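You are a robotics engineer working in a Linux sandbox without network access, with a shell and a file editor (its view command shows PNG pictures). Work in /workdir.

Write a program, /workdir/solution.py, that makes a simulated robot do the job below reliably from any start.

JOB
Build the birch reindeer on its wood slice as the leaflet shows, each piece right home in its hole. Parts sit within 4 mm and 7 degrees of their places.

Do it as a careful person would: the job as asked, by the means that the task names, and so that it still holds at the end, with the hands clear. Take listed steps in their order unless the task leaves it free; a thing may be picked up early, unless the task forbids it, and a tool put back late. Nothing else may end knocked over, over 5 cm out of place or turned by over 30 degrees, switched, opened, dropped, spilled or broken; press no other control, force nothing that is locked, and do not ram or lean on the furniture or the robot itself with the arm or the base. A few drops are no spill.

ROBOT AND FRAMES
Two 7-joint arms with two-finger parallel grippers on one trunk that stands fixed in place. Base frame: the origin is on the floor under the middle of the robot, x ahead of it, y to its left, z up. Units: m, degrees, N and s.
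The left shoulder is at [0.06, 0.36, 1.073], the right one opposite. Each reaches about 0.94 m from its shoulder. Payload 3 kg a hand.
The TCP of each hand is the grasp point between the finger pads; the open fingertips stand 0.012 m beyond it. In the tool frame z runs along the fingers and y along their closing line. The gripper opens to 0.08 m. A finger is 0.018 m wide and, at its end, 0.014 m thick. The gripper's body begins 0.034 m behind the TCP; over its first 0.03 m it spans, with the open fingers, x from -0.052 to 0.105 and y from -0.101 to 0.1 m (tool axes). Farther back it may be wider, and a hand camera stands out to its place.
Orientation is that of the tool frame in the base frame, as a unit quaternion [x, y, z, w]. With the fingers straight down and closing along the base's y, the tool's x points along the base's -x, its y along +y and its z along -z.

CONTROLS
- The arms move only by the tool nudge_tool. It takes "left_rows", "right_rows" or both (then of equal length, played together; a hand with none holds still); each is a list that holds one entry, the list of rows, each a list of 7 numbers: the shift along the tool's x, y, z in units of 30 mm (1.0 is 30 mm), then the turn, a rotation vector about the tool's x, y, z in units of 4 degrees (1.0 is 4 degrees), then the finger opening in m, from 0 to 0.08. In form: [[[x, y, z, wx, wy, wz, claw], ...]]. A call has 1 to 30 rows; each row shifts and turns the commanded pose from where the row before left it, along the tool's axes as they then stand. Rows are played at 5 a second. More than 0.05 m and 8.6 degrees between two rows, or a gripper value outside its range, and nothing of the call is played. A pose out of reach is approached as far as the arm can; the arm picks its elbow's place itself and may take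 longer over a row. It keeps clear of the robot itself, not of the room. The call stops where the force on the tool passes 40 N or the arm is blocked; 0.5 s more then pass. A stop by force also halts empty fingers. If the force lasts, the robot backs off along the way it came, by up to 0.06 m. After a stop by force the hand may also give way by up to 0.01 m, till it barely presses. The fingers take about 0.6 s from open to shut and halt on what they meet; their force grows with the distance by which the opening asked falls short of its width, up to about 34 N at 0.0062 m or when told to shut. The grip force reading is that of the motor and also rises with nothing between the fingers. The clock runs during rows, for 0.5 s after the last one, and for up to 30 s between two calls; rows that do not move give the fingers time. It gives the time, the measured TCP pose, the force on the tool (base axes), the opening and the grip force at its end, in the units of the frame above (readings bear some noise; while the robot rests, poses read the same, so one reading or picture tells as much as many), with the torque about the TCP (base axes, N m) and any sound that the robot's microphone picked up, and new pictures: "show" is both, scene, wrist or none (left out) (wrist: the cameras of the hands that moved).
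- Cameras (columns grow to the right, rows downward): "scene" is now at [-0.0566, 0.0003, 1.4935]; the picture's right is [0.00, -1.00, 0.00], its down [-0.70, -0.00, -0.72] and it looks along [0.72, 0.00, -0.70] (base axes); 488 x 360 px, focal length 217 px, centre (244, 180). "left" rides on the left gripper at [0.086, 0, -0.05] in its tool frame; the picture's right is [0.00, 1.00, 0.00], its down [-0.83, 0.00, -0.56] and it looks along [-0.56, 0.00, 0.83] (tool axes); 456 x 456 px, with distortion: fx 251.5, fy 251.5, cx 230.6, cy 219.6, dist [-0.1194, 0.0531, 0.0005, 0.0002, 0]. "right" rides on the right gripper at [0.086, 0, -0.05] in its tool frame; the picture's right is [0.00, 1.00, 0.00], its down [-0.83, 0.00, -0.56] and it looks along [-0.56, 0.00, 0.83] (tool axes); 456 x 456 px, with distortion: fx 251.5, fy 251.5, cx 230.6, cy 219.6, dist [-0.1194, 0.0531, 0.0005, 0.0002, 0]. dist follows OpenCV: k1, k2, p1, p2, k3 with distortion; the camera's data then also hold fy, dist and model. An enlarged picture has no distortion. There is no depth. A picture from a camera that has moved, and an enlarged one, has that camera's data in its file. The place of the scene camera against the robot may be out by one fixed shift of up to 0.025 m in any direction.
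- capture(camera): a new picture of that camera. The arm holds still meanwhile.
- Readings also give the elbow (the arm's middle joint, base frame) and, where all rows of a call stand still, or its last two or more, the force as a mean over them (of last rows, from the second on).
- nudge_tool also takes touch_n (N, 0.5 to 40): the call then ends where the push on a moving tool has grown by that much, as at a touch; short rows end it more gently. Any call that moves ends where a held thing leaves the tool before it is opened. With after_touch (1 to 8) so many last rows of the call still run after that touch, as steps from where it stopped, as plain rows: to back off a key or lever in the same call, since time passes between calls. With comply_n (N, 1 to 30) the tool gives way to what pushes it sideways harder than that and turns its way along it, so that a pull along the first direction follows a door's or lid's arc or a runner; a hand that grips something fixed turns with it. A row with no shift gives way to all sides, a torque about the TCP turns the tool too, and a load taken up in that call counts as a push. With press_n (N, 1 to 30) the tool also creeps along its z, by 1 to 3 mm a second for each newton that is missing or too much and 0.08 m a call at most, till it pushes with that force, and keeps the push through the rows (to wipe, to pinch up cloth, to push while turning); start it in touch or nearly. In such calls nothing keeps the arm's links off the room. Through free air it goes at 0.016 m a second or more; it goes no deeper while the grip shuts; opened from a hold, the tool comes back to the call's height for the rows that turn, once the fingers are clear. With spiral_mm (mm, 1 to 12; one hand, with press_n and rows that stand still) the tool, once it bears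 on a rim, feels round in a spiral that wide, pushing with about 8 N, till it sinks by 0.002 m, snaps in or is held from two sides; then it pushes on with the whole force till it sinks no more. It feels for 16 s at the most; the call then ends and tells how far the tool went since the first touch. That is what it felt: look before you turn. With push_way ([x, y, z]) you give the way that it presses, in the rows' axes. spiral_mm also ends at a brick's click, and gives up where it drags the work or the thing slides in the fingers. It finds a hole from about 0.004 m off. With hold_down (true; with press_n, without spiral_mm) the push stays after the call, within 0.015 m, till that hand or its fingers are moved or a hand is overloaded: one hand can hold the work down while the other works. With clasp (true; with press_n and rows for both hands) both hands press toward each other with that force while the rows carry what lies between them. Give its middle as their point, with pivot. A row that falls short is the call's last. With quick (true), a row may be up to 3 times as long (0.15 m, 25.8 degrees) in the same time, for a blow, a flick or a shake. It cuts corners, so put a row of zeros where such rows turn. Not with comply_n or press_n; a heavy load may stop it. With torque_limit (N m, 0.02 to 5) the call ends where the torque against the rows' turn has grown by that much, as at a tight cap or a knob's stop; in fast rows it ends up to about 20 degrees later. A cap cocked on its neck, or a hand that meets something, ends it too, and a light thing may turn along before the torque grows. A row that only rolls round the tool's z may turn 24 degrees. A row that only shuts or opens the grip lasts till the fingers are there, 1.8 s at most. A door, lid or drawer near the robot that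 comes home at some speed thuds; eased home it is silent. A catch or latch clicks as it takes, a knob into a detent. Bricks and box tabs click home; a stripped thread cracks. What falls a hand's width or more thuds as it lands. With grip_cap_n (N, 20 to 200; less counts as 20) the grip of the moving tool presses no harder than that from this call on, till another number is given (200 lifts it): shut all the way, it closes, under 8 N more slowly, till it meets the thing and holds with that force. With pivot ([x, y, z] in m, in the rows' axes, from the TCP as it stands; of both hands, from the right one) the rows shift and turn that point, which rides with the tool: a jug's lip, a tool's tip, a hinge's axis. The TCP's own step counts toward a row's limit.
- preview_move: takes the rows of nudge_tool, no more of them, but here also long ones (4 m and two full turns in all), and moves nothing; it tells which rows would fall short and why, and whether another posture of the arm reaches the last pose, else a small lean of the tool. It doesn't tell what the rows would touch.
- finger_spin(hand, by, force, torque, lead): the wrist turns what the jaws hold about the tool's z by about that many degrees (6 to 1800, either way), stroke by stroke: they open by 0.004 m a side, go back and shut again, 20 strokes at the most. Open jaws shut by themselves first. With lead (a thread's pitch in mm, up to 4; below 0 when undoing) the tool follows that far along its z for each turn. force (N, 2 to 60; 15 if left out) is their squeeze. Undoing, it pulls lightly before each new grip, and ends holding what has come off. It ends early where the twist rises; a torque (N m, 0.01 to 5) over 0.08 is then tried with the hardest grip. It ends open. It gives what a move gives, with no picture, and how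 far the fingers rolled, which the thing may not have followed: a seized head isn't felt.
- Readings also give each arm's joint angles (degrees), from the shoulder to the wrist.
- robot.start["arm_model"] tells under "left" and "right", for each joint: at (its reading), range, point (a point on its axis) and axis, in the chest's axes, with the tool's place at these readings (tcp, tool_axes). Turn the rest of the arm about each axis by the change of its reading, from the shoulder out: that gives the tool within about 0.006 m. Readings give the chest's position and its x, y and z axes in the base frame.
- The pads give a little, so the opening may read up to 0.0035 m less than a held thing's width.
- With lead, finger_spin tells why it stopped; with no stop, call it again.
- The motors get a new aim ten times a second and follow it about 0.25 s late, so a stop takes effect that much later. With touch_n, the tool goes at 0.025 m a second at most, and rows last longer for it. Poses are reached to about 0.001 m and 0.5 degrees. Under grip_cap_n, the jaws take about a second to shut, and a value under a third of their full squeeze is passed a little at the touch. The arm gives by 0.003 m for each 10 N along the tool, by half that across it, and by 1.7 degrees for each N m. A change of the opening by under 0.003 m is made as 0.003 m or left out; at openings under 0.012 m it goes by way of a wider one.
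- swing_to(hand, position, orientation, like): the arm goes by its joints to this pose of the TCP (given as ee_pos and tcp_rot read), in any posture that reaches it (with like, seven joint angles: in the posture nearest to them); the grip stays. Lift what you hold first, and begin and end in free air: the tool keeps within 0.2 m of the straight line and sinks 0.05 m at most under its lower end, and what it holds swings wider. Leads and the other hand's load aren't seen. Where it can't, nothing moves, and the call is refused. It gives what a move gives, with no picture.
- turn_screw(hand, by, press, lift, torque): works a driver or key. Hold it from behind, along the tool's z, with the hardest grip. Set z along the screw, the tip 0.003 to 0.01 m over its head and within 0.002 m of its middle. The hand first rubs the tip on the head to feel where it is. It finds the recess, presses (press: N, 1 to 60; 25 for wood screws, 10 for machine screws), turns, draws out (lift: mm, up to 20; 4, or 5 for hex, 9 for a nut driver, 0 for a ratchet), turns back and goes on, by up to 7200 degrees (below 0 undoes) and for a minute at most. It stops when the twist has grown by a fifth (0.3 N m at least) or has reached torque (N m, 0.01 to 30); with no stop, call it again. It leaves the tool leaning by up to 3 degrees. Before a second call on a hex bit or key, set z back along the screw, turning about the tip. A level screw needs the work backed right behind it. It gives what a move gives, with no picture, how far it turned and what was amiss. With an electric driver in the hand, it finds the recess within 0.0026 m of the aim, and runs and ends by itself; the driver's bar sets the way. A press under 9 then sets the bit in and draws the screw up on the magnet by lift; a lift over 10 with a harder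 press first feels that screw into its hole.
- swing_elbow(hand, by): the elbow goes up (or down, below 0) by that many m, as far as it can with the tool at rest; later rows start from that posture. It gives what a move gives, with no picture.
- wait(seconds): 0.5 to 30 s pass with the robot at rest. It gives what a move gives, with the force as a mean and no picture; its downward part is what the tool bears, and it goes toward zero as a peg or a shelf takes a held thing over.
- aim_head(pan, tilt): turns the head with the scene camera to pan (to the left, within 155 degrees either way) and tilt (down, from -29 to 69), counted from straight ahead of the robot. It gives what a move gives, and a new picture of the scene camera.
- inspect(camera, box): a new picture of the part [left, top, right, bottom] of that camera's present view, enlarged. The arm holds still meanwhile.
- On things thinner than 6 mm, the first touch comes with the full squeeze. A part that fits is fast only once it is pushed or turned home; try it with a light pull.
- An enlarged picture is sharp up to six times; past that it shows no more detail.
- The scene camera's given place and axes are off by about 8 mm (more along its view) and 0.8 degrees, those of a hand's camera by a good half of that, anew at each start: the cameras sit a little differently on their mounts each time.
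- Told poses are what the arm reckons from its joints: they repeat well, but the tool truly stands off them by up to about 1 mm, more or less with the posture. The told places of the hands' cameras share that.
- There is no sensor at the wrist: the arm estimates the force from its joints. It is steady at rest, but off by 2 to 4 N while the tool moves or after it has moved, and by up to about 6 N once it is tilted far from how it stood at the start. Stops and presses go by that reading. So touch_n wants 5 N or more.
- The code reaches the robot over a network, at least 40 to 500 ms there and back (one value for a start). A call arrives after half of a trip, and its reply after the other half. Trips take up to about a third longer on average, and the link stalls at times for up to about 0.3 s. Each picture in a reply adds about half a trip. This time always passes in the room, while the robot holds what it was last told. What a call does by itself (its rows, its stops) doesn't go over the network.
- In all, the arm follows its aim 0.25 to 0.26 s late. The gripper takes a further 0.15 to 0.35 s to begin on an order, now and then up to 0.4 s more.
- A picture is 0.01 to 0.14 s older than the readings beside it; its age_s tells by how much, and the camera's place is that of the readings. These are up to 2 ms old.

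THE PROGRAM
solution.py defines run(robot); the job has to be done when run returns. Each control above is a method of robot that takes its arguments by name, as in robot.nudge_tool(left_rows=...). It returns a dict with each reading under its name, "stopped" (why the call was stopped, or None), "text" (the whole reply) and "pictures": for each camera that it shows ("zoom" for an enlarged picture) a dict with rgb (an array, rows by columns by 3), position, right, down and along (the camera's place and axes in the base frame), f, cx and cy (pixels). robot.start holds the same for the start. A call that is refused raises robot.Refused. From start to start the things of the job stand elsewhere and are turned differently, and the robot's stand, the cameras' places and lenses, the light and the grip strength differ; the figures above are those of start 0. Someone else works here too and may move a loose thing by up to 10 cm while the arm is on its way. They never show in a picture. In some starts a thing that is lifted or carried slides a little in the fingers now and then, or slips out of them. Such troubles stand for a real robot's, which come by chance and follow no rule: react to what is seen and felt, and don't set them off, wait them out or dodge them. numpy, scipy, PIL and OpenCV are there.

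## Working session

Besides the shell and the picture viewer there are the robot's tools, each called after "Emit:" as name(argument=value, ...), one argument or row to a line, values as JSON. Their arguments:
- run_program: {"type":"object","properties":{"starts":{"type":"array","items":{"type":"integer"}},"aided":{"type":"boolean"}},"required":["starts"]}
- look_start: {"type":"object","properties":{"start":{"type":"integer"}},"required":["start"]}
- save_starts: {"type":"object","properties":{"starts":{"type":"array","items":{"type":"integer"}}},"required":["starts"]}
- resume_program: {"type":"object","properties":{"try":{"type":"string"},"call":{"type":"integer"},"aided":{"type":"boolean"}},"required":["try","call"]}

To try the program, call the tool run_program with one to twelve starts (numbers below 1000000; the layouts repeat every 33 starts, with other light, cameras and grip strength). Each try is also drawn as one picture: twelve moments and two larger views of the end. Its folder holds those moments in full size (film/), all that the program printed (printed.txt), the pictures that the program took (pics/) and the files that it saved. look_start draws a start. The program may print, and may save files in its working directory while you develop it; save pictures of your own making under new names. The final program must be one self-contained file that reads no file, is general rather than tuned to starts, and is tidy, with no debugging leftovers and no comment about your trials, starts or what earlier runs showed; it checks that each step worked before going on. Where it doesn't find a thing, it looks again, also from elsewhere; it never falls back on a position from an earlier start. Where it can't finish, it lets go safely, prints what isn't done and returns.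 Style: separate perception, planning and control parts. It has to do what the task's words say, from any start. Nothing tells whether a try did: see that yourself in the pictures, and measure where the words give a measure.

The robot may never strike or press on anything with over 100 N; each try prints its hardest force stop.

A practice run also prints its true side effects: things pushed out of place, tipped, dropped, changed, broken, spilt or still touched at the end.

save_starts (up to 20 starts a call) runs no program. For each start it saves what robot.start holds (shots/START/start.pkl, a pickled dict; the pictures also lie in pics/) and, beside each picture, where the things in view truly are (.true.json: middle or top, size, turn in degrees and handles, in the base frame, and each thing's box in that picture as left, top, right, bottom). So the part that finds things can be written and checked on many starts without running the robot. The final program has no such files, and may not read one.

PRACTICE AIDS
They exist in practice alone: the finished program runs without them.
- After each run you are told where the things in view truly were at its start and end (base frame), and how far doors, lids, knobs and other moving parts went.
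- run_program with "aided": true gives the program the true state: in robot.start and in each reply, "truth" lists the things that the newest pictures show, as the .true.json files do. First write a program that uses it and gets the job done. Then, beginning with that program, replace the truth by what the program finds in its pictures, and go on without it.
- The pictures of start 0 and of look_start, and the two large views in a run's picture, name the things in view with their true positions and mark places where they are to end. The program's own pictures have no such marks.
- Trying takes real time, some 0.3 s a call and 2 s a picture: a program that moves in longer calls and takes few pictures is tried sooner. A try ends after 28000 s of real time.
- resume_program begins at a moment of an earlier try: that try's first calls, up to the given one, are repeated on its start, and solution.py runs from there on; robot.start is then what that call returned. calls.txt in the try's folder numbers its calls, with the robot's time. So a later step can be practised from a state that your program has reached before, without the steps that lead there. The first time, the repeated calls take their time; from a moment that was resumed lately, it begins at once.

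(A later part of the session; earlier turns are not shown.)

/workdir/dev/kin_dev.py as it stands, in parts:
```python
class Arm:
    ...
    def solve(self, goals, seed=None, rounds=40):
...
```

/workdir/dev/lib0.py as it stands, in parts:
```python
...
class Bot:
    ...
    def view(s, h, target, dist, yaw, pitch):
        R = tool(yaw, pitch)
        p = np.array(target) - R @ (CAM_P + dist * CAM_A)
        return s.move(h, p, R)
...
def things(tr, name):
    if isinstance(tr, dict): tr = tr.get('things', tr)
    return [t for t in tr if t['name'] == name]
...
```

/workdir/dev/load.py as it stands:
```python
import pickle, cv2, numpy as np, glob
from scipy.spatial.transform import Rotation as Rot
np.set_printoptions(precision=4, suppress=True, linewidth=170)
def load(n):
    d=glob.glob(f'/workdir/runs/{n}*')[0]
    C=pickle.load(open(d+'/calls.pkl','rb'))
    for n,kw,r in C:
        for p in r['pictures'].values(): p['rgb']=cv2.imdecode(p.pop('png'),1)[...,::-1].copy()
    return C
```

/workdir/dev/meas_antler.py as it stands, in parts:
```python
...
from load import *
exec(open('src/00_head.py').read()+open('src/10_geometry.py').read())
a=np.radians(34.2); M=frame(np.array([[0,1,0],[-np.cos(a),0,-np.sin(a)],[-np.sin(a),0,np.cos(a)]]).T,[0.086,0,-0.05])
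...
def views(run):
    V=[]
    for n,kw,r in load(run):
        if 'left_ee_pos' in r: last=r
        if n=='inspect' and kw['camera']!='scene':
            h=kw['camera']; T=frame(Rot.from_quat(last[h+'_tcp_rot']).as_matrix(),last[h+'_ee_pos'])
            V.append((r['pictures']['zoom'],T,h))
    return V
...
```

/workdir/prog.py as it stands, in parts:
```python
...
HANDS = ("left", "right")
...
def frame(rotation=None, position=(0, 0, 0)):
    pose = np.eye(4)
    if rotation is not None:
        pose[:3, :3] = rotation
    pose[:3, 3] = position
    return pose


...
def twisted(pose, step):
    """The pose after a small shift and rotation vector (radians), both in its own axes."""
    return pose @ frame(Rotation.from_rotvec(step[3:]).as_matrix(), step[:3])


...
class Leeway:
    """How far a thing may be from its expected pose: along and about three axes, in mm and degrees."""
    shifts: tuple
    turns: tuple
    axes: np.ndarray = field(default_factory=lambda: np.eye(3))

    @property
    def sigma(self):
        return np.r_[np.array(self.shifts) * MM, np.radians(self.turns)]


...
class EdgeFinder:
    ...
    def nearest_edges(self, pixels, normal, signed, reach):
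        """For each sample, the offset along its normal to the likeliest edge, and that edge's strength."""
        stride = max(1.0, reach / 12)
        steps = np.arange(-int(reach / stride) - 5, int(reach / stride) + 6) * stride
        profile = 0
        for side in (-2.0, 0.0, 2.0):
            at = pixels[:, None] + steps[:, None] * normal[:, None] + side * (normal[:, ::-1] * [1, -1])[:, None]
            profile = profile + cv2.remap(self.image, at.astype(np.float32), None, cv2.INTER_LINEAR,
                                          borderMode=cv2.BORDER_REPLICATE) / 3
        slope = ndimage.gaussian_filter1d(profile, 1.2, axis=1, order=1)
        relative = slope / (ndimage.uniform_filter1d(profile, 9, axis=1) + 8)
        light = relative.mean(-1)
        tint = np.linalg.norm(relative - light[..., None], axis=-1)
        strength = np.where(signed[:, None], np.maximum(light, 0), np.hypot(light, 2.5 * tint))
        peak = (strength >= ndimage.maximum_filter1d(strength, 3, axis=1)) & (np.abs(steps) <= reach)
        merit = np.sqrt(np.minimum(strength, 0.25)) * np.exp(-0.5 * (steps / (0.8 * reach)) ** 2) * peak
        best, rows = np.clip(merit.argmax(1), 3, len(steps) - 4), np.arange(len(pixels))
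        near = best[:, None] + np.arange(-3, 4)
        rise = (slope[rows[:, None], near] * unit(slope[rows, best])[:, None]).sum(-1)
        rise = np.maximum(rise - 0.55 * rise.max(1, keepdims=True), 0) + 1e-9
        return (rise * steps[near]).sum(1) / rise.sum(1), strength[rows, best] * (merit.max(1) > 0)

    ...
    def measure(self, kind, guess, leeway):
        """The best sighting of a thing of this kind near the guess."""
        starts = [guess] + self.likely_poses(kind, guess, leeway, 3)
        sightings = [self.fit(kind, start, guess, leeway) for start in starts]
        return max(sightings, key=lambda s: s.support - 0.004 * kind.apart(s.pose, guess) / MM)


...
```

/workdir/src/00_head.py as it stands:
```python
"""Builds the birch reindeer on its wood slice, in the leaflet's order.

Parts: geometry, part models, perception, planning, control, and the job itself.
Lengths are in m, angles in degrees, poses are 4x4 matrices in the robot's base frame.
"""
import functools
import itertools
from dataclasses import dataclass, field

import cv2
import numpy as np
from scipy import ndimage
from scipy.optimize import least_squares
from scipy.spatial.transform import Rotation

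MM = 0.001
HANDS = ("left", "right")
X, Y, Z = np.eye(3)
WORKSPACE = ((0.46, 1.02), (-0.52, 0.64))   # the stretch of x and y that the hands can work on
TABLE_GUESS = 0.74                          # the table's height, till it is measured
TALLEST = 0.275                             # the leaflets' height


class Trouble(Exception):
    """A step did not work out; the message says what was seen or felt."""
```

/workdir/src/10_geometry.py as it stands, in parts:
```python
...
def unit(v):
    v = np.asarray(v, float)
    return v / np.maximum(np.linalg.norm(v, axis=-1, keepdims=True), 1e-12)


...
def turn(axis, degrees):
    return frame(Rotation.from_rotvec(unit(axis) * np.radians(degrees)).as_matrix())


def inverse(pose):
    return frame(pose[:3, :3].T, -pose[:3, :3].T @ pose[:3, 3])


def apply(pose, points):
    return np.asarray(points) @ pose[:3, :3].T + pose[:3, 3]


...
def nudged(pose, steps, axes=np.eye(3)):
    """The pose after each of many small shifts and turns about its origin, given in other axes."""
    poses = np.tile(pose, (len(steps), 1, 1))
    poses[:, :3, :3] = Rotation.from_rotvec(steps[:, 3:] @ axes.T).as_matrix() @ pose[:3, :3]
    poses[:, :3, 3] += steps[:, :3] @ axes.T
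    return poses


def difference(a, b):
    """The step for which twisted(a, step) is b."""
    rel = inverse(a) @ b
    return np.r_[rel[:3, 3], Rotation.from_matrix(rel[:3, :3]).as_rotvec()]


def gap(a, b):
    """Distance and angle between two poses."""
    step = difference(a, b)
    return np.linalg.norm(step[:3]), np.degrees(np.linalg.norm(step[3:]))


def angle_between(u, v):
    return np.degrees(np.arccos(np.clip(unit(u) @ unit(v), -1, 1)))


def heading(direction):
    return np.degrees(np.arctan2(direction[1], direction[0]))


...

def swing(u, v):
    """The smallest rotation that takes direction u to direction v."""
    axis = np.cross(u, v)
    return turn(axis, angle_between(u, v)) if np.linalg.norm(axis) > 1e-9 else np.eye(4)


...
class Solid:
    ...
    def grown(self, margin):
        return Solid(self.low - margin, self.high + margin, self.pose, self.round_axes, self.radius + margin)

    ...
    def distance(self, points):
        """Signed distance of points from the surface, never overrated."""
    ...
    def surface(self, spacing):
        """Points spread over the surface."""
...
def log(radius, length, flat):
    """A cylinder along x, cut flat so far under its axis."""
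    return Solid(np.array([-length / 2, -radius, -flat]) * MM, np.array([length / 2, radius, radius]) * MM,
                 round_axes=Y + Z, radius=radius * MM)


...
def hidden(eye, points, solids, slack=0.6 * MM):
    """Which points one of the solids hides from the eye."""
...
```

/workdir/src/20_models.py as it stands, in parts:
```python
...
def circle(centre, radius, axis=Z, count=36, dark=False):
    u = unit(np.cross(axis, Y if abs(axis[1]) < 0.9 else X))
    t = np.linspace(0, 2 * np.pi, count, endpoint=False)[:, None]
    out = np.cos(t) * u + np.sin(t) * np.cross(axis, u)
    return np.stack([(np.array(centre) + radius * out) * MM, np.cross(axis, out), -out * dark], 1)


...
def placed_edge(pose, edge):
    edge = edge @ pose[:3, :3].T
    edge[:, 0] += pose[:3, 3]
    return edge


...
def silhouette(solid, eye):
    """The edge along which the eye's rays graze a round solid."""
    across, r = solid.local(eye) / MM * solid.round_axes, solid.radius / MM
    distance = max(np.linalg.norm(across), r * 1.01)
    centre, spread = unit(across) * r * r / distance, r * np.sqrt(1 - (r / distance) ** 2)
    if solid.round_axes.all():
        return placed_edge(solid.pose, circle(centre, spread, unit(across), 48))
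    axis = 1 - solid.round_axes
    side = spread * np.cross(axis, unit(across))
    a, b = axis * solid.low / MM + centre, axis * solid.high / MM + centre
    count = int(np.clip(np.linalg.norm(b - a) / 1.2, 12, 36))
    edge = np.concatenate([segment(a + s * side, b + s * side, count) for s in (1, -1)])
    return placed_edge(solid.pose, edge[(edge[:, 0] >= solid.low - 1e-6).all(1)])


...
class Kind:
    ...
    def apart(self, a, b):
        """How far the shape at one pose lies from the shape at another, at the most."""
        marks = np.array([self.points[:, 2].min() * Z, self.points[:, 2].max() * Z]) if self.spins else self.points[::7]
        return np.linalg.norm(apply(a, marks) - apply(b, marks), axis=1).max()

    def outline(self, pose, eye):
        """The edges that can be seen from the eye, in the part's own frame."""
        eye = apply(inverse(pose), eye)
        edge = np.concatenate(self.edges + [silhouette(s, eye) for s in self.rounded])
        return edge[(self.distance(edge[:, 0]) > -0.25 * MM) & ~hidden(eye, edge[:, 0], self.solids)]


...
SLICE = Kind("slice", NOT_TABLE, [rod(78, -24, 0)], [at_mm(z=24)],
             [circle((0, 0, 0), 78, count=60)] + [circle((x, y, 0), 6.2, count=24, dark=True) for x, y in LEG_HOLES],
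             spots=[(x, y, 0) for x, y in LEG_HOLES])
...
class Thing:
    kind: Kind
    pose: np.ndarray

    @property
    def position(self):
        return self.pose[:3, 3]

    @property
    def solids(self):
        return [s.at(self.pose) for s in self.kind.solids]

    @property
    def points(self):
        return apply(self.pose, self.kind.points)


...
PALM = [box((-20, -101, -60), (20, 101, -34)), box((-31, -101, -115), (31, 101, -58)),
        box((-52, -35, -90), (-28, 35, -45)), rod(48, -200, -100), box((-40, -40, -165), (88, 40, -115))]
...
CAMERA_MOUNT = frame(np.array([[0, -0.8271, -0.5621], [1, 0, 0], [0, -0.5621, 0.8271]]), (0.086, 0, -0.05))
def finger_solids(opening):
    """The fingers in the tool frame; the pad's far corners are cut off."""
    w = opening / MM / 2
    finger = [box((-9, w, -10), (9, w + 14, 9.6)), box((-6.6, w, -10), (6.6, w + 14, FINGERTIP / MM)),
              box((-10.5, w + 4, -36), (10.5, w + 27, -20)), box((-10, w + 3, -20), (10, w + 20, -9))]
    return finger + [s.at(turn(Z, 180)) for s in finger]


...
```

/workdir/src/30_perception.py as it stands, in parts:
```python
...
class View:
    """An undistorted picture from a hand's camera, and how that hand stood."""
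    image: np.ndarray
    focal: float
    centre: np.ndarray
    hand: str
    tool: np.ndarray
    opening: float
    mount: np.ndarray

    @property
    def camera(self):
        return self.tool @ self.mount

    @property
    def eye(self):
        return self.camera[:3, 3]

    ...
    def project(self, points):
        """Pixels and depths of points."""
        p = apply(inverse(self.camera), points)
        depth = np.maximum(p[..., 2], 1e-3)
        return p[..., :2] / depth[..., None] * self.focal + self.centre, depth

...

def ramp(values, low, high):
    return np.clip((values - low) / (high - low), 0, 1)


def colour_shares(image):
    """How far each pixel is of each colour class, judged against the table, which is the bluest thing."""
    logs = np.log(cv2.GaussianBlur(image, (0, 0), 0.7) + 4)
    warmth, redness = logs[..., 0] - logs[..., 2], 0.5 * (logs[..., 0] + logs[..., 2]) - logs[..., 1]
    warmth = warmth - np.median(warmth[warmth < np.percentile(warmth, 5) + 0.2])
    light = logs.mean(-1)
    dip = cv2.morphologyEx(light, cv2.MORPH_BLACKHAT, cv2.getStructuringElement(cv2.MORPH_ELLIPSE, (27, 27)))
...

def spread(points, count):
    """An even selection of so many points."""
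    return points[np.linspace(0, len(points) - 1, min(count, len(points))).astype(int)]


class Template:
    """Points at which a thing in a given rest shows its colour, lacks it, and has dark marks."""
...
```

```bash
cd /workdir && python - <<'E'
import sys; sys.path.insert(0,'dev'); sys.path.insert(0,'.')
from load import *
from prog import *
import glob,os
for run in sorted(os.path.basename(d) for d in glob.glob('runs/0*'))[3:]:
    if not os.path.exists(f'runs/{run}/calls.pkl'): continue
    C=pickle.load(open(f'runs/{run}/calls.pkl','rb')); last=C[0][2]
    P=lambda r,h:frame(Rot.from_quat(r[h+'_tcp_rot']).as_matrix(),r[h+'_ee_pos'])
    cmd={h:P(last,h) for h in HANDS}; nxt=0
    for i,(n,kw,r) in enumerate(C[1:]):
        if n=='swing_to': cmd[kw['hand']]=P(r,kw['hand'])
        if n!='nudge_tool': continue
        for h in HANDS:
            if h+'_rows' in kw:
                for row in kw[h+'_rows'][0]: cmd[h]=twisted(cmd[h],np.r_[np.array(row[:3])*.03,np.radians(row[3:6])*4])
        if 'reach' in r['text'] or nxt:
            print(run,i,[l[:260] for l in r['text'].split('\n') if 'reach' in l],[((P(r,h)-cmd[h])[:3,3]*1000).round(1) for h in HANDS],r['left_joint angles'][3],r['right_joint angles'][3]); nxt='reach' in r['text']
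        if r['stopped']: break
C=load('013'); print(C[5][2]['text']); print([c[2]['text'] for c in C if c[0]=='inspect'][0])
E
```

```text
006_start20 33 ['right hand out of reach, approached as far as the arm can: row 4 (row 4: the arm is stretched; short by 0.017 m and 2.0 degrees)'] [array([ 0.9, -0.1,  0.2]), array([-11.3,  -4.9,  12.2])] 141.7 35.4
006_start20 35 [] [array([ 0.8, -0.6,  0.1]), array([-11.4,  -5. ,   8.8])] 141.7 119.6
015_start37 7 ['right hand out of reach, approached as far as the arm can: row 4 (row 4: the arm is stretched; short by 0.018 m and 0.0 degrees)'] [array([  7.6, -40.4,  -0. ]), array([ -1.2, -56.8,  -0.4])] 90.4 31.0
015_start37 9 [] [array([  7.7, -40. ,   0.1]), array([ -1.2, -56.8,  -0.7])] 109.2 103.9
015_start38 7 ['right hand out of reach, approached as far as the arm can: row 4 (row 4: the arm is stretched; short by 0.018 m and 0.0 degrees)'] [array([  8.3, -40.2,   0.1]), array([ -1.1, -56.9,  -0.1])] 90.7 24.6
015_start38 9 [] [array([  8.1, -40.3,   0.3]), array([ -1.4, -56.7,  -0.6])] 109.6 103.7
015_start42 7 ['right hand out of reach, approached as far as the arm can: row 4 (row 4: the arm is stretched; short by 0.02 m and 0.0 degrees)'] [array([  8.6, -40.1,   0.3]), array([ -2.3, -58.6,  -1.4])] 90.4 27.2
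015_start42 9 [] [array([  8.6, -40.5,   0.2]), array([ -2.1, -58.2,  -0.8])] 109.2 103.6
015_start46 7 ['right hand out of reach, approached as far as the arm can: row 4 (row 4: the arm is stretched; short by 0.02 m and 0.0 degrees)'] [array([  8.8, -42.1,  -0.2]), array([ -0.5, -56.9,  -1. ])] 90.1 29.0
015_start46 9 [] [array([  8.2, -40.3,  -0.7]), array([ -1. , -57.9,  -0.5])] 109.8 103.7
015_start49 7 ['right hand out of reach, approached as far as the arm can: row 4 (row 4: the arm is stretched; short by 0.017 m and 0.0 degrees)'] [array([  8.1, -39.4,   0.1]), array([ -1. , -55.4,  -1. ])] 90.6 23.0
015_start49 9 [] [array([  8.3, -39.6,  -0.2]), array([ -1.4, -54.7,  -0.8])] 109.6 103.8
015_start53 7 ['right hand out of reach, approached as far as the arm can: row 4 (row 4: the arm is stretched; short by 0.019 m and 0.0 degrees)'] [array([  8.5, -40.3,   0.8]), array([ -0.9, -56.3,   0. ])] 90.5 27.7
015_start53 9 [] [array([  8.1, -40.6,   0.5]), array([ -1.8, -56.7,  -0.3])] 109.7 103.6
015_start59 7 ['right hand out of reach, approached as far as the arm can: row 4 (row 4: the arm is stretched; short by 0.02 m and 0.0 degrees)'] [array([  8.4, -40.3,   0.4]), array([ -0.6, -57.9,  -0.6])] 90.4 25.1
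015_start59 9 [] [array([  8.4, -40.5,   0.8]), array([ -1.4, -58.2,  -0.4])] 109.7 103.7
015_start60 7 ['right hand out of reach, approached as far as the arm can: row 4 (row 4: the arm is stretched; short by 0.018 m and 0.0 degrees)'] [array([  8.4, -39.8,   0.1]), array([ -0.2, -56. ,  -0.6])] 90.6 30.3
015_start60 9 [] [array([  8.3, -39.9,   0.3]), array([ -0.7, -56.2,  -1.1])] 109.4 103.7
015_start61 7 ['right hand out of reach, approached as far as the arm can: row 4 (row 4: the arm is stretched; short by 0.02 m and 0.0 degrees)'] [array([  8.3, -40.3,   0.3]), array([ -1.2, -58.1,  -0.5])] 90.8 31.3
015_start61 9 [] [array([  8.7, -40.3,  -0.1]), array([ -2.1, -57.8,  -0.6])] 109.3 103.9
015_start62 7 ['right hand out of reach, approached as far as the arm can: row 4 (row 4: the arm is stretched; short by 0.018 m and 0.0 degrees)'] [array([  8.5, -40.7,  -0.3]), array([ -0.7, -55.8,   0.3])] 90.5 27.2
015_start62 9 [] [array([  8.3, -40.3,   0.1]), array([ -1.5, -56.1,  -0.5])] 109.6 103.7
t: 9.1
left_ee_pos: [0.5504, 0.3602, 1.0802]
left_tcp_rot: [0.001, 1.0, 0.0, 0.0]
left_ft_force: [1.8, -2.1, -2.0]
left_wrist_torque: [0.22, 0.15, 0.0]
left_width: 0.0799
left_grip_force: 0.0
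left_joint angles: [0.9, -10.1, -0.9, 128.7, -0.2, 61.4, 0.1]
left_elbow: [0.0862, 0.3611, 1.3992]
right_ee_pos: [0.7333, -0.1933, 0.8374]
right_tcp_rot: [0.074, 0.997, 0.003, 0.001]
right_ft_force: [-1.9, 1.2, -1.9]
right_wrist_torque: [-0.14, -0.25, 0.02]
right_width: 0.03
right_grip_force: 0.0
right_joint angles: [10.5, 41.9, 3.9, 92.5, -3.4, 45.6, 24.3]
right_elbow: [0.3269, -0.305, 1.2529]
right joints allow a turn about the tool's z of: [120.0, -260.0]
chest position: [0.0002, -0.0001, 1.0729]
chest axes: [[1.0, 0.0, -0.0002], [0.0, 1.0, 0.0], [0.0002, 0.0, 1.0]]
head pan, tilt: [3.8, 45.6]
5.03 times; it has an f, cx and cy of its own
```

```bash
cd /workdir && python - <<'E'
import re
p='src/00_head.py'; s=open(p).read()
s=s.replace('HANDS = ("left", "right")\n','')
open(p,'w').write(s)

p='src/10_geometry.py'; s=open(p).read()
s=s.replace('''def angle_between(u, v):''','''def line(a, b, stride, turning=7.0):
    """Poses on the straight way from a to b, at most a stride and so many degrees apart."""
    (distance, angle), step = gap(a, b), difference(a, b)
    count = int(max(distance / stride, angle / turning)) + 1
    return [twisted(a, step * (k + 1) / count) for k in range(count)]


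def angle_between(u, v):''')
s=s.replace('''def swing(u, v):''','''def ramp(values, low, high):
    return np.clip((values - low) / (high - low), 0, 1)


def spread(points, count):
    """An even selection of so many points."""
    return points[np.linspace(0, len(points) - 1, min(count, len(points))).astype(int)]


def swing(u, v):''')
s=s.replace("centre, spread = ","centre, breadth = ")
s+='''

class Hull:
    """Solids that move together, for telling how clear they are of other things."""

    def __init__(self, solids, spacing):
        self.solids = solids
        self.points = np.concatenate([s.surface(spacing) for s in solids])
        self.low, self.high = self.points.min(0), self.points.max(0)

    def clearance(self, points, enough):
        for axis in (2, 0, 1):
            points = points[(points[:, axis] > self.low[axis] - enough) & (points[:, axis] < self.high[axis] + enough)]
        return min([enough] + [s.distance(points).min() for s in self.solids if len(points)])
'''
open(p,'w').write(s)

p='src/30_perception.py'; s=open(p).read()
s=s.replace('''def ramp(values, low, high):
    return np.clip((values - low) / (high - low), 0, 1)


''','').replace('''def spread(points, count):
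    """An even selection of so many points."""
    return points[np.linspace(0, len(points) - 1, min(count, len(points))).astype(int)]


''','')
s=s.replace('''    hand: str
    tool: np.ndarray
    opening: float
    mount: np.ndarray
''','''    tool: np.ndarray
    mount: np.ndarray
    hand_solids: list       # what there is of the robot's hands and their loads
''').replace('''    @property
    def hand_solids(self):
        return [s.at(self.tool) for s in finger_solids(self.opening) + PALM[:1]]

''','')
open(p,'w').write(s)

p='src/20_models.py'; s=open(p).read()
s=s.replace("centre, spread = unit","centre, breadth = unit").replace("circle(centre, spread,","circle(centre, breadth,").replace("side = spread *","side = breadth *")
open(p,'w').write(s)
E
cat > src/35_edges.py <<'E'


# ---------- one thing, by its edges ----------

@dataclass
class Leeway:
    """How far a thing may be from its expected pose: along and about three axes, in mm and degrees."""
    shifts: tuple
    turns: tuple
    axes: np.ndarray = field(default_factory=lambda: np.eye(3))

    @property
    def sigma(self):
        return np.r_[np.array(self.shifts) * MM, np.radians(self.turns)]

    def about(self, pose):
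        return Leeway(self.shifts, self.turns, pose[:3, :3])


@dataclass
class Sighting:
    pose: np.ndarray
    support: float          # the share of its visible edges that the pictures bear out


class EdgeFinder:
    """Compares the edges of known shapes with one view."""

    def __init__(self, view, blockers):
        self.view = view
        self.blockers = [s.grown(0.7 * MM) for s in view.hand_solids + blockers]

    @functools.cached_property
    def image(self):
        return cv2.GaussianBlur(self.view.image, (0, 0), 0.7)

    def visible_edge(self, kind, pose):
        edge = placed_edge(pose, kind.outline(pose, self.view.eye))
        pixels, _ = self.view.project(edge[:, 0])
        ends, _ = self.view.project(edge[:, 0] + 0.1 * MM * unit(edge[:, 1]))
        length, inside = np.linalg.norm(ends - pixels, axis=1), self.view.inside(pixels, 4)
        return edge[inside & (length > 0.15 * length[inside].max(initial=0))
                    & ~hidden(self.view.eye, edge[:, 0], self.blockers, 0)]

    def in_picture(self, edge):
        """Pixels, pixel sizes and normals of edge samples; a normal points away from the dark side."""
        pixels, depth = self.view.project(edge[:, 0])
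        normal = unit(self.view.project(edge[:, 0] + 0.1 * MM * edge[:, 1])[0] - pixels)[:, ::-1] * [1, -1]
        darker = self.view.project(edge[:, 0] + 0.1 * MM * edge[:, 2])[0] - pixels
        return pixels, depth / self.view.focal, normal * np.where((normal * darker).sum(1) > 0, -1, 1)[:, None]

    def slopes(self, edge, pivot, axes):
        """How far each edge sample moves across itself as the thing shifts, and turns about the pivot."""
        pixels, _, normal = self.in_picture(edge)
        rays = (pixels - self.view.centre) / self.view.focal
        across = np.c_[normal, -(normal * rays).sum(1)] @ self.view.camera[:3, :3].T
        return np.c_[across @ axes, np.cross(edge[:, 0] - pivot, across) @ axes]

    def nearest_edges(self, pixels, normal, signed, reach):
        """For each sample, the offset along its normal to the likeliest edge, and that edge's strength."""
        stride = max(1.0, reach / 12)
        steps = np.arange(-int(reach / stride) - 5, int(reach / stride) + 6) * stride
        profile = 0
        for side in (-2.0, 0.0, 2.0):
            at = pixels[:, None] + steps[:, None] * normal[:, None] + side * (normal[:, ::-1] * [1, -1])[:, None]
            profile = profile + cv2.remap(self.image, at.astype(np.float32), None, cv2.INTER_LINEAR,
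                                          borderMode=cv2.BORDER_REPLICATE) / 3
        slope = ndimage.gaussian_filter1d(profile, 1.2, axis=1, order=1)
        relative = slope / (ndimage.uniform_filter1d(profile, 9, axis=1) + 8)
        light = relative.mean(-1)
        tint = np.linalg.norm(relative - light[..., None], axis=-1)
        strength = np.where(signed[:, None], np.maximum(light, 0), np.hypot(light, 2.5 * tint))
        peak = (strength >= ndimage.maximum_filter1d(strength, 3, axis=1)) & (np.abs(steps) <= reach)
        merit = np.sqrt(np.minimum(strength, 0.25)) * np.exp(-0.5 * (steps / (0.8 * reach)) ** 2) * peak
        best, rows = np.clip(merit.argmax(1), 3, len(steps) - 4), np.arange(len(pixels))
        near = best[:, None] + np.arange(-3, 4)
        rise = (slope[rows[:, None], near] * unit(slope[rows, best])[:, None]).sum(-1)
        rise = np.maximum(rise - 0.55 * rise.max(1, keepdims=True), 0) + 1e-9
        return (rise * steps[near]).sum(1) / rise.sum(1), strength[rows, best] * (merit.max(1) > 0)

    def matches(self, kind, pose, axes, reach):
        """A row for each visible edge sample: its slopes, the way to its match, how clear that is, the pixel size."""
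        edge = self.visible_edge(kind, pose)
        if not len(edge):
            return np.zeros((0, 9))
        pixels, size, normal = self.in_picture(edge)
        offset, strength = self.nearest_edges(pixels, normal, edge[:, 2].any(1), max(4.0, reach / size.mean()))
        return np.c_[self.slopes(edge, pose[:3, 3], axes), offset * size, ramp(strength, 0.008, 0.03), size]

    def rater(self, kind, guess):
        """A function that tells, for poses near the guess, how well each edge sample lies on a strong edge."""
        edge = spread(self.visible_edge(kind, guess), 130)
        if not len(edge):
            return lambda poses: np.zeros((len(poses), 0))
        _, size, normal = self.in_picture(edge)
        blur = max(1.0, 0.6 * MM / size.mean())
        logs = np.log(cv2.GaussianBlur(self.image, (0, 0), blur) + 8)
        logs = 2.5 * logs - 1.5 * logs.mean(-1, keepdims=True)
        dv, du = np.gradient(logs * blur, axis=(0, 1))
        tensor = np.stack([(du * du).mean(-1), 2 * (du * dv).mean(-1), (dv * dv).mean(-1)], -1)
        form = np.c_[normal[:, 0] ** 2, normal[:, 0] * normal[:, 1], normal[:, 1] ** 2]
        local = apply(inverse(guess), edge[:, 0])

        def rate(poses):
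            pixels, _ = self.view.project(local @ poses[:, :3, :3].transpose(0, 2, 1) + poses[:, None, :3, 3])
            u, v = np.clip(pixels + 0.5, 0, np.array(self.image.shape[1::-1]) - 1).astype(int).transpose(2, 0, 1)
            there = tensor[v, u]
            across, whole = (there * form).sum(-1), there[..., 0] + there[..., 2]
            return np.maximum(2 * across / (whole + 1e-9) - 1, 0) ** 2 * np.sqrt(whole / (whole + 0.07 ** 2))

        return rate


def fit(finders, kind, pose, guess, leeway):
    """Pulls a pose onto the nearest edges of the views, held back by the guess and its leeway."""
    axes, sigma = leeway.axes, leeway.sigma
    for reach in np.array((1.6, 1.1, 0.7, 0.5, 0.5)) * MM:
        rows = np.concatenate([finder.matches(kind, pose, axes, reach) for finder in finders])
        slopes, (wanted, found, size) = rows[:, :6], rows[:, 6:].T
        turned = Rotation.from_matrix(pose[:3, :3] @ guess[:3, :3].T).as_rotvec()
        strayed = np.r_[(pose[:3, 3] - guess[:3, 3]) @ axes, turned @ axes]
        scale, step = np.maximum(reach / 3.5, 0.6 * size), np.zeros(6)
        for _ in range(5):
            weight = found / (1 + ((wanted - slopes @ step) / scale) ** 2) ** 1.5 / edge_noise(size) ** 2
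            step = np.linalg.solve(slopes.T @ (weight[:, None] * slopes) + np.diag(sigma ** -2),
                                   slopes.T @ (weight * wanted) - strayed / sigma ** 2)
        pose = nudged(pose, step[None], axes)[0]
    miss = np.abs(wanted - slopes @ step) / np.maximum(0.25 * MM, size)
    return Sighting(pose, np.sum(found * (1 - ramp(miss, 0.7, 1.3))) / (len(rows) + 4))


def edge_noise(pixel_size):
    return np.hypot(0.3 * MM, 0.6 * pixel_size)


def likely_poses(finders, kind, guess, leeway, count):
    """A few distinct poses within the leeway whose edges lie on strong edges of the views."""
    raters = [finder.rater(kind, guess) for finder in finders]
    random, sigma = np.random.default_rng(0), leeway.sigma

    def ranked(steps):
        rates = np.concatenate([rate(nudged(guess, steps, leeway.axes)) for rate in raters], 1)
        return steps[np.argsort(0.004 * ((steps / sigma) ** 2).sum(1) - rates.sum(1) / max(1, rates.shape[1]))]

    steps = random.normal(size=(2500, 6)) * sigma
    fine = np.minimum(sigma, np.r_[[1.2 * MM] * 3, [1.5 * MM / kind.size] * 3])
    for scale in (1.0, 0.5):
        steps = ranked(steps)[:60]
        steps = np.concatenate([steps, np.repeat(steps, 12, 0) + random.normal(size=(720, 6)) * fine * scale])
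    chosen = []
    for pose in nudged(guess, ranked(steps), leeway.axes):
        if len(chosen) < count and all(kind.apart(pose, other) > 2.5 * MM for other in chosen):
            chosen.append(pose)
    return chosen


def measure(finders, kind, guess, leeway):
    """The best sighting of a thing of this kind near the guess."""
    starts = [guess] + likely_poses(finders, kind, guess, leeway, 3)
    sightings = [fit(finders, kind, start, guess, leeway) for start in starts]
    return max(sightings, key=lambda s: s.support - 0.004 * kind.apart(s.pose, guess) / MM)


def uncertainty(finders, thing, leeway, point):
    """How far off a point of a thing would be at the most, if it were measured in these views."""
    knowledge = np.diag(leeway.sigma ** -2)
    for finder in finders:
        edge = finder.visible_edge(thing.kind, thing.pose)
        slopes = finder.slopes(edge, point, leeway.axes) / edge_noise(finder.in_picture(edge)[1])[:, None]
        knowledge += slopes.T @ slopes / 16
    variance = np.linalg.inv(knowledge)
    return np.sqrt(np.trace(variance[:3, :3]) + np.trace(variance[3:, 3:]) * (15 * MM) ** 2)


def calibrate(views, sightings):
    """The camera's mount and the slice's pose that best explain where each view saw the slice, and the misfit."""
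    marks = np.array(SLICE.spots + [(0, 60, 0), (0, -60, 0)]) * MM
    seen = [apply(inverse(view.camera), apply(sighting.pose, marks)) for view, sighting in zip(views, sightings)]
    level = frame(turn(Z, heading(sightings[0].pose[:3, 0]))[:3, :3], sightings[0].pose[:3, 3])

    def unpack(x):
        return twisted(CAMERA_MOUNT, x[:6]), twisted(level, np.r_[x[6:9], 0, 0, x[9]])

    def errors(x):
        mount, pose = unpack(x)
        expected = [apply(inverse(view.tool @ mount), apply(pose, marks)) for view in views]
        misses = [e[:, :2] - s[:, :2] / s[:, 2:] * e[:, 2:] for e, s in zip(expected, seen)]
        return np.r_[np.ravel(misses) / (0.3 * MM), x[:3] / (5 * MM), x[3:6] / np.radians(0.6)]

    solution = least_squares(errors, np.zeros(10), x_scale=MM, loss="soft_l1")
    return *unpack(solution.x), 0.3 * MM * np.sqrt(np.mean(solution.fun[:-6] ** 2))
E
grep -n "HANDS" src/* | head; sed -n 1,12p dev/meas_antler.py; python - <<'E'
import sys; sys.path.insert(0,'/workdir/dev')
import pickle
C=pickle.load(open('/workdir/runs/015_start53/calls.pkl','rb'))
for n,kw,r in C:
    for t in r.get('truth') or []:
        if 'leaf' in t['name'] or 'table' in t['name']: print(t); break
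print({t['name'] for n,kw,r in C for t in r.get('truth') or []})
print({k:v for k,v in C[0][2]['pictures']['left'].items() if k!='png'})
E
```

```text
import sys; sys.path.insert(0,'dev')
from load import *
exec(open('src/00_head.py').read()+open('src/10_geometry.py').read())
a=np.radians(34.2); M=frame(np.array([[0,1,0],[-np.cos(a),0,-np.sin(a)],[-np.sin(a),0,np.cos(a)]]).T,[0.086,0,-0.05])
MOUNT={'left':twisted(M,np.r_[np.array([0.9941,-3.2817,-0.2345])*MM,np.radians([-0.6112,-0.3468,0.0514])]),
       'right':twisted(M,np.r_[np.array([3.5466,-0.6651,7.4974])*MM,np.radians([0.0439,0.0642,0.19])])}
def views(run):
    V=[]
    for n,kw,r in load(run):
        if 'left_ee_pos' in r: last=r
        if n=='inspect' and kw['camera']!='scene':
            h=kw['camera']; T=frame(Rot.from_quat(last[h+'_tcp_rot']).as_matrix(),last[h+'_ee_pos'])
{'name': 'reindeer leaflet', 'centre': [0.959, -0.005, 0.873], 'size': [0.42, 0.193, 0.265], 'yaw': -91.0, 'tilt': 0, 'foot_top_z': [0.74, 1.005]}
{'name': 'reindeer leaflet', 'centre': [0.959, -0.005, 0.873], 'size': [0.42, 0.193, 0.265], 'yaw': -91.0, 'tilt': 0, 'foot_top_z': [0.74, 1.005]}
{'red collar ring', 'reindeer head', 'red nose', 'white pompom tail', 'reindeer body', 'brown antler', 'small birch slice', 'thick birch neck', 'boxwood pick', 'thin birch leg', 'antler block', 'leg block', 'reindeer leaflet'}
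{'position': array([0.4876, 0.3248, 1.0391]), 'right': array([-5.e-04,  1.e+00,  0.e+00]), 'down': array([8.271e-01, 4.000e-04, 5.621e-01]), 'along': array([ 5.621e-01,  3.000e-04, -8.271e-01]), 'f': 251.5, 'cx': 230.6, 'cy': 219.6, 'fy': 251.5, 'dist': array([-0.1194,  0.0531,  0.0005,  0.0002,  0.    ]), 'model': 'radial', 'age_s': 0.02}
```

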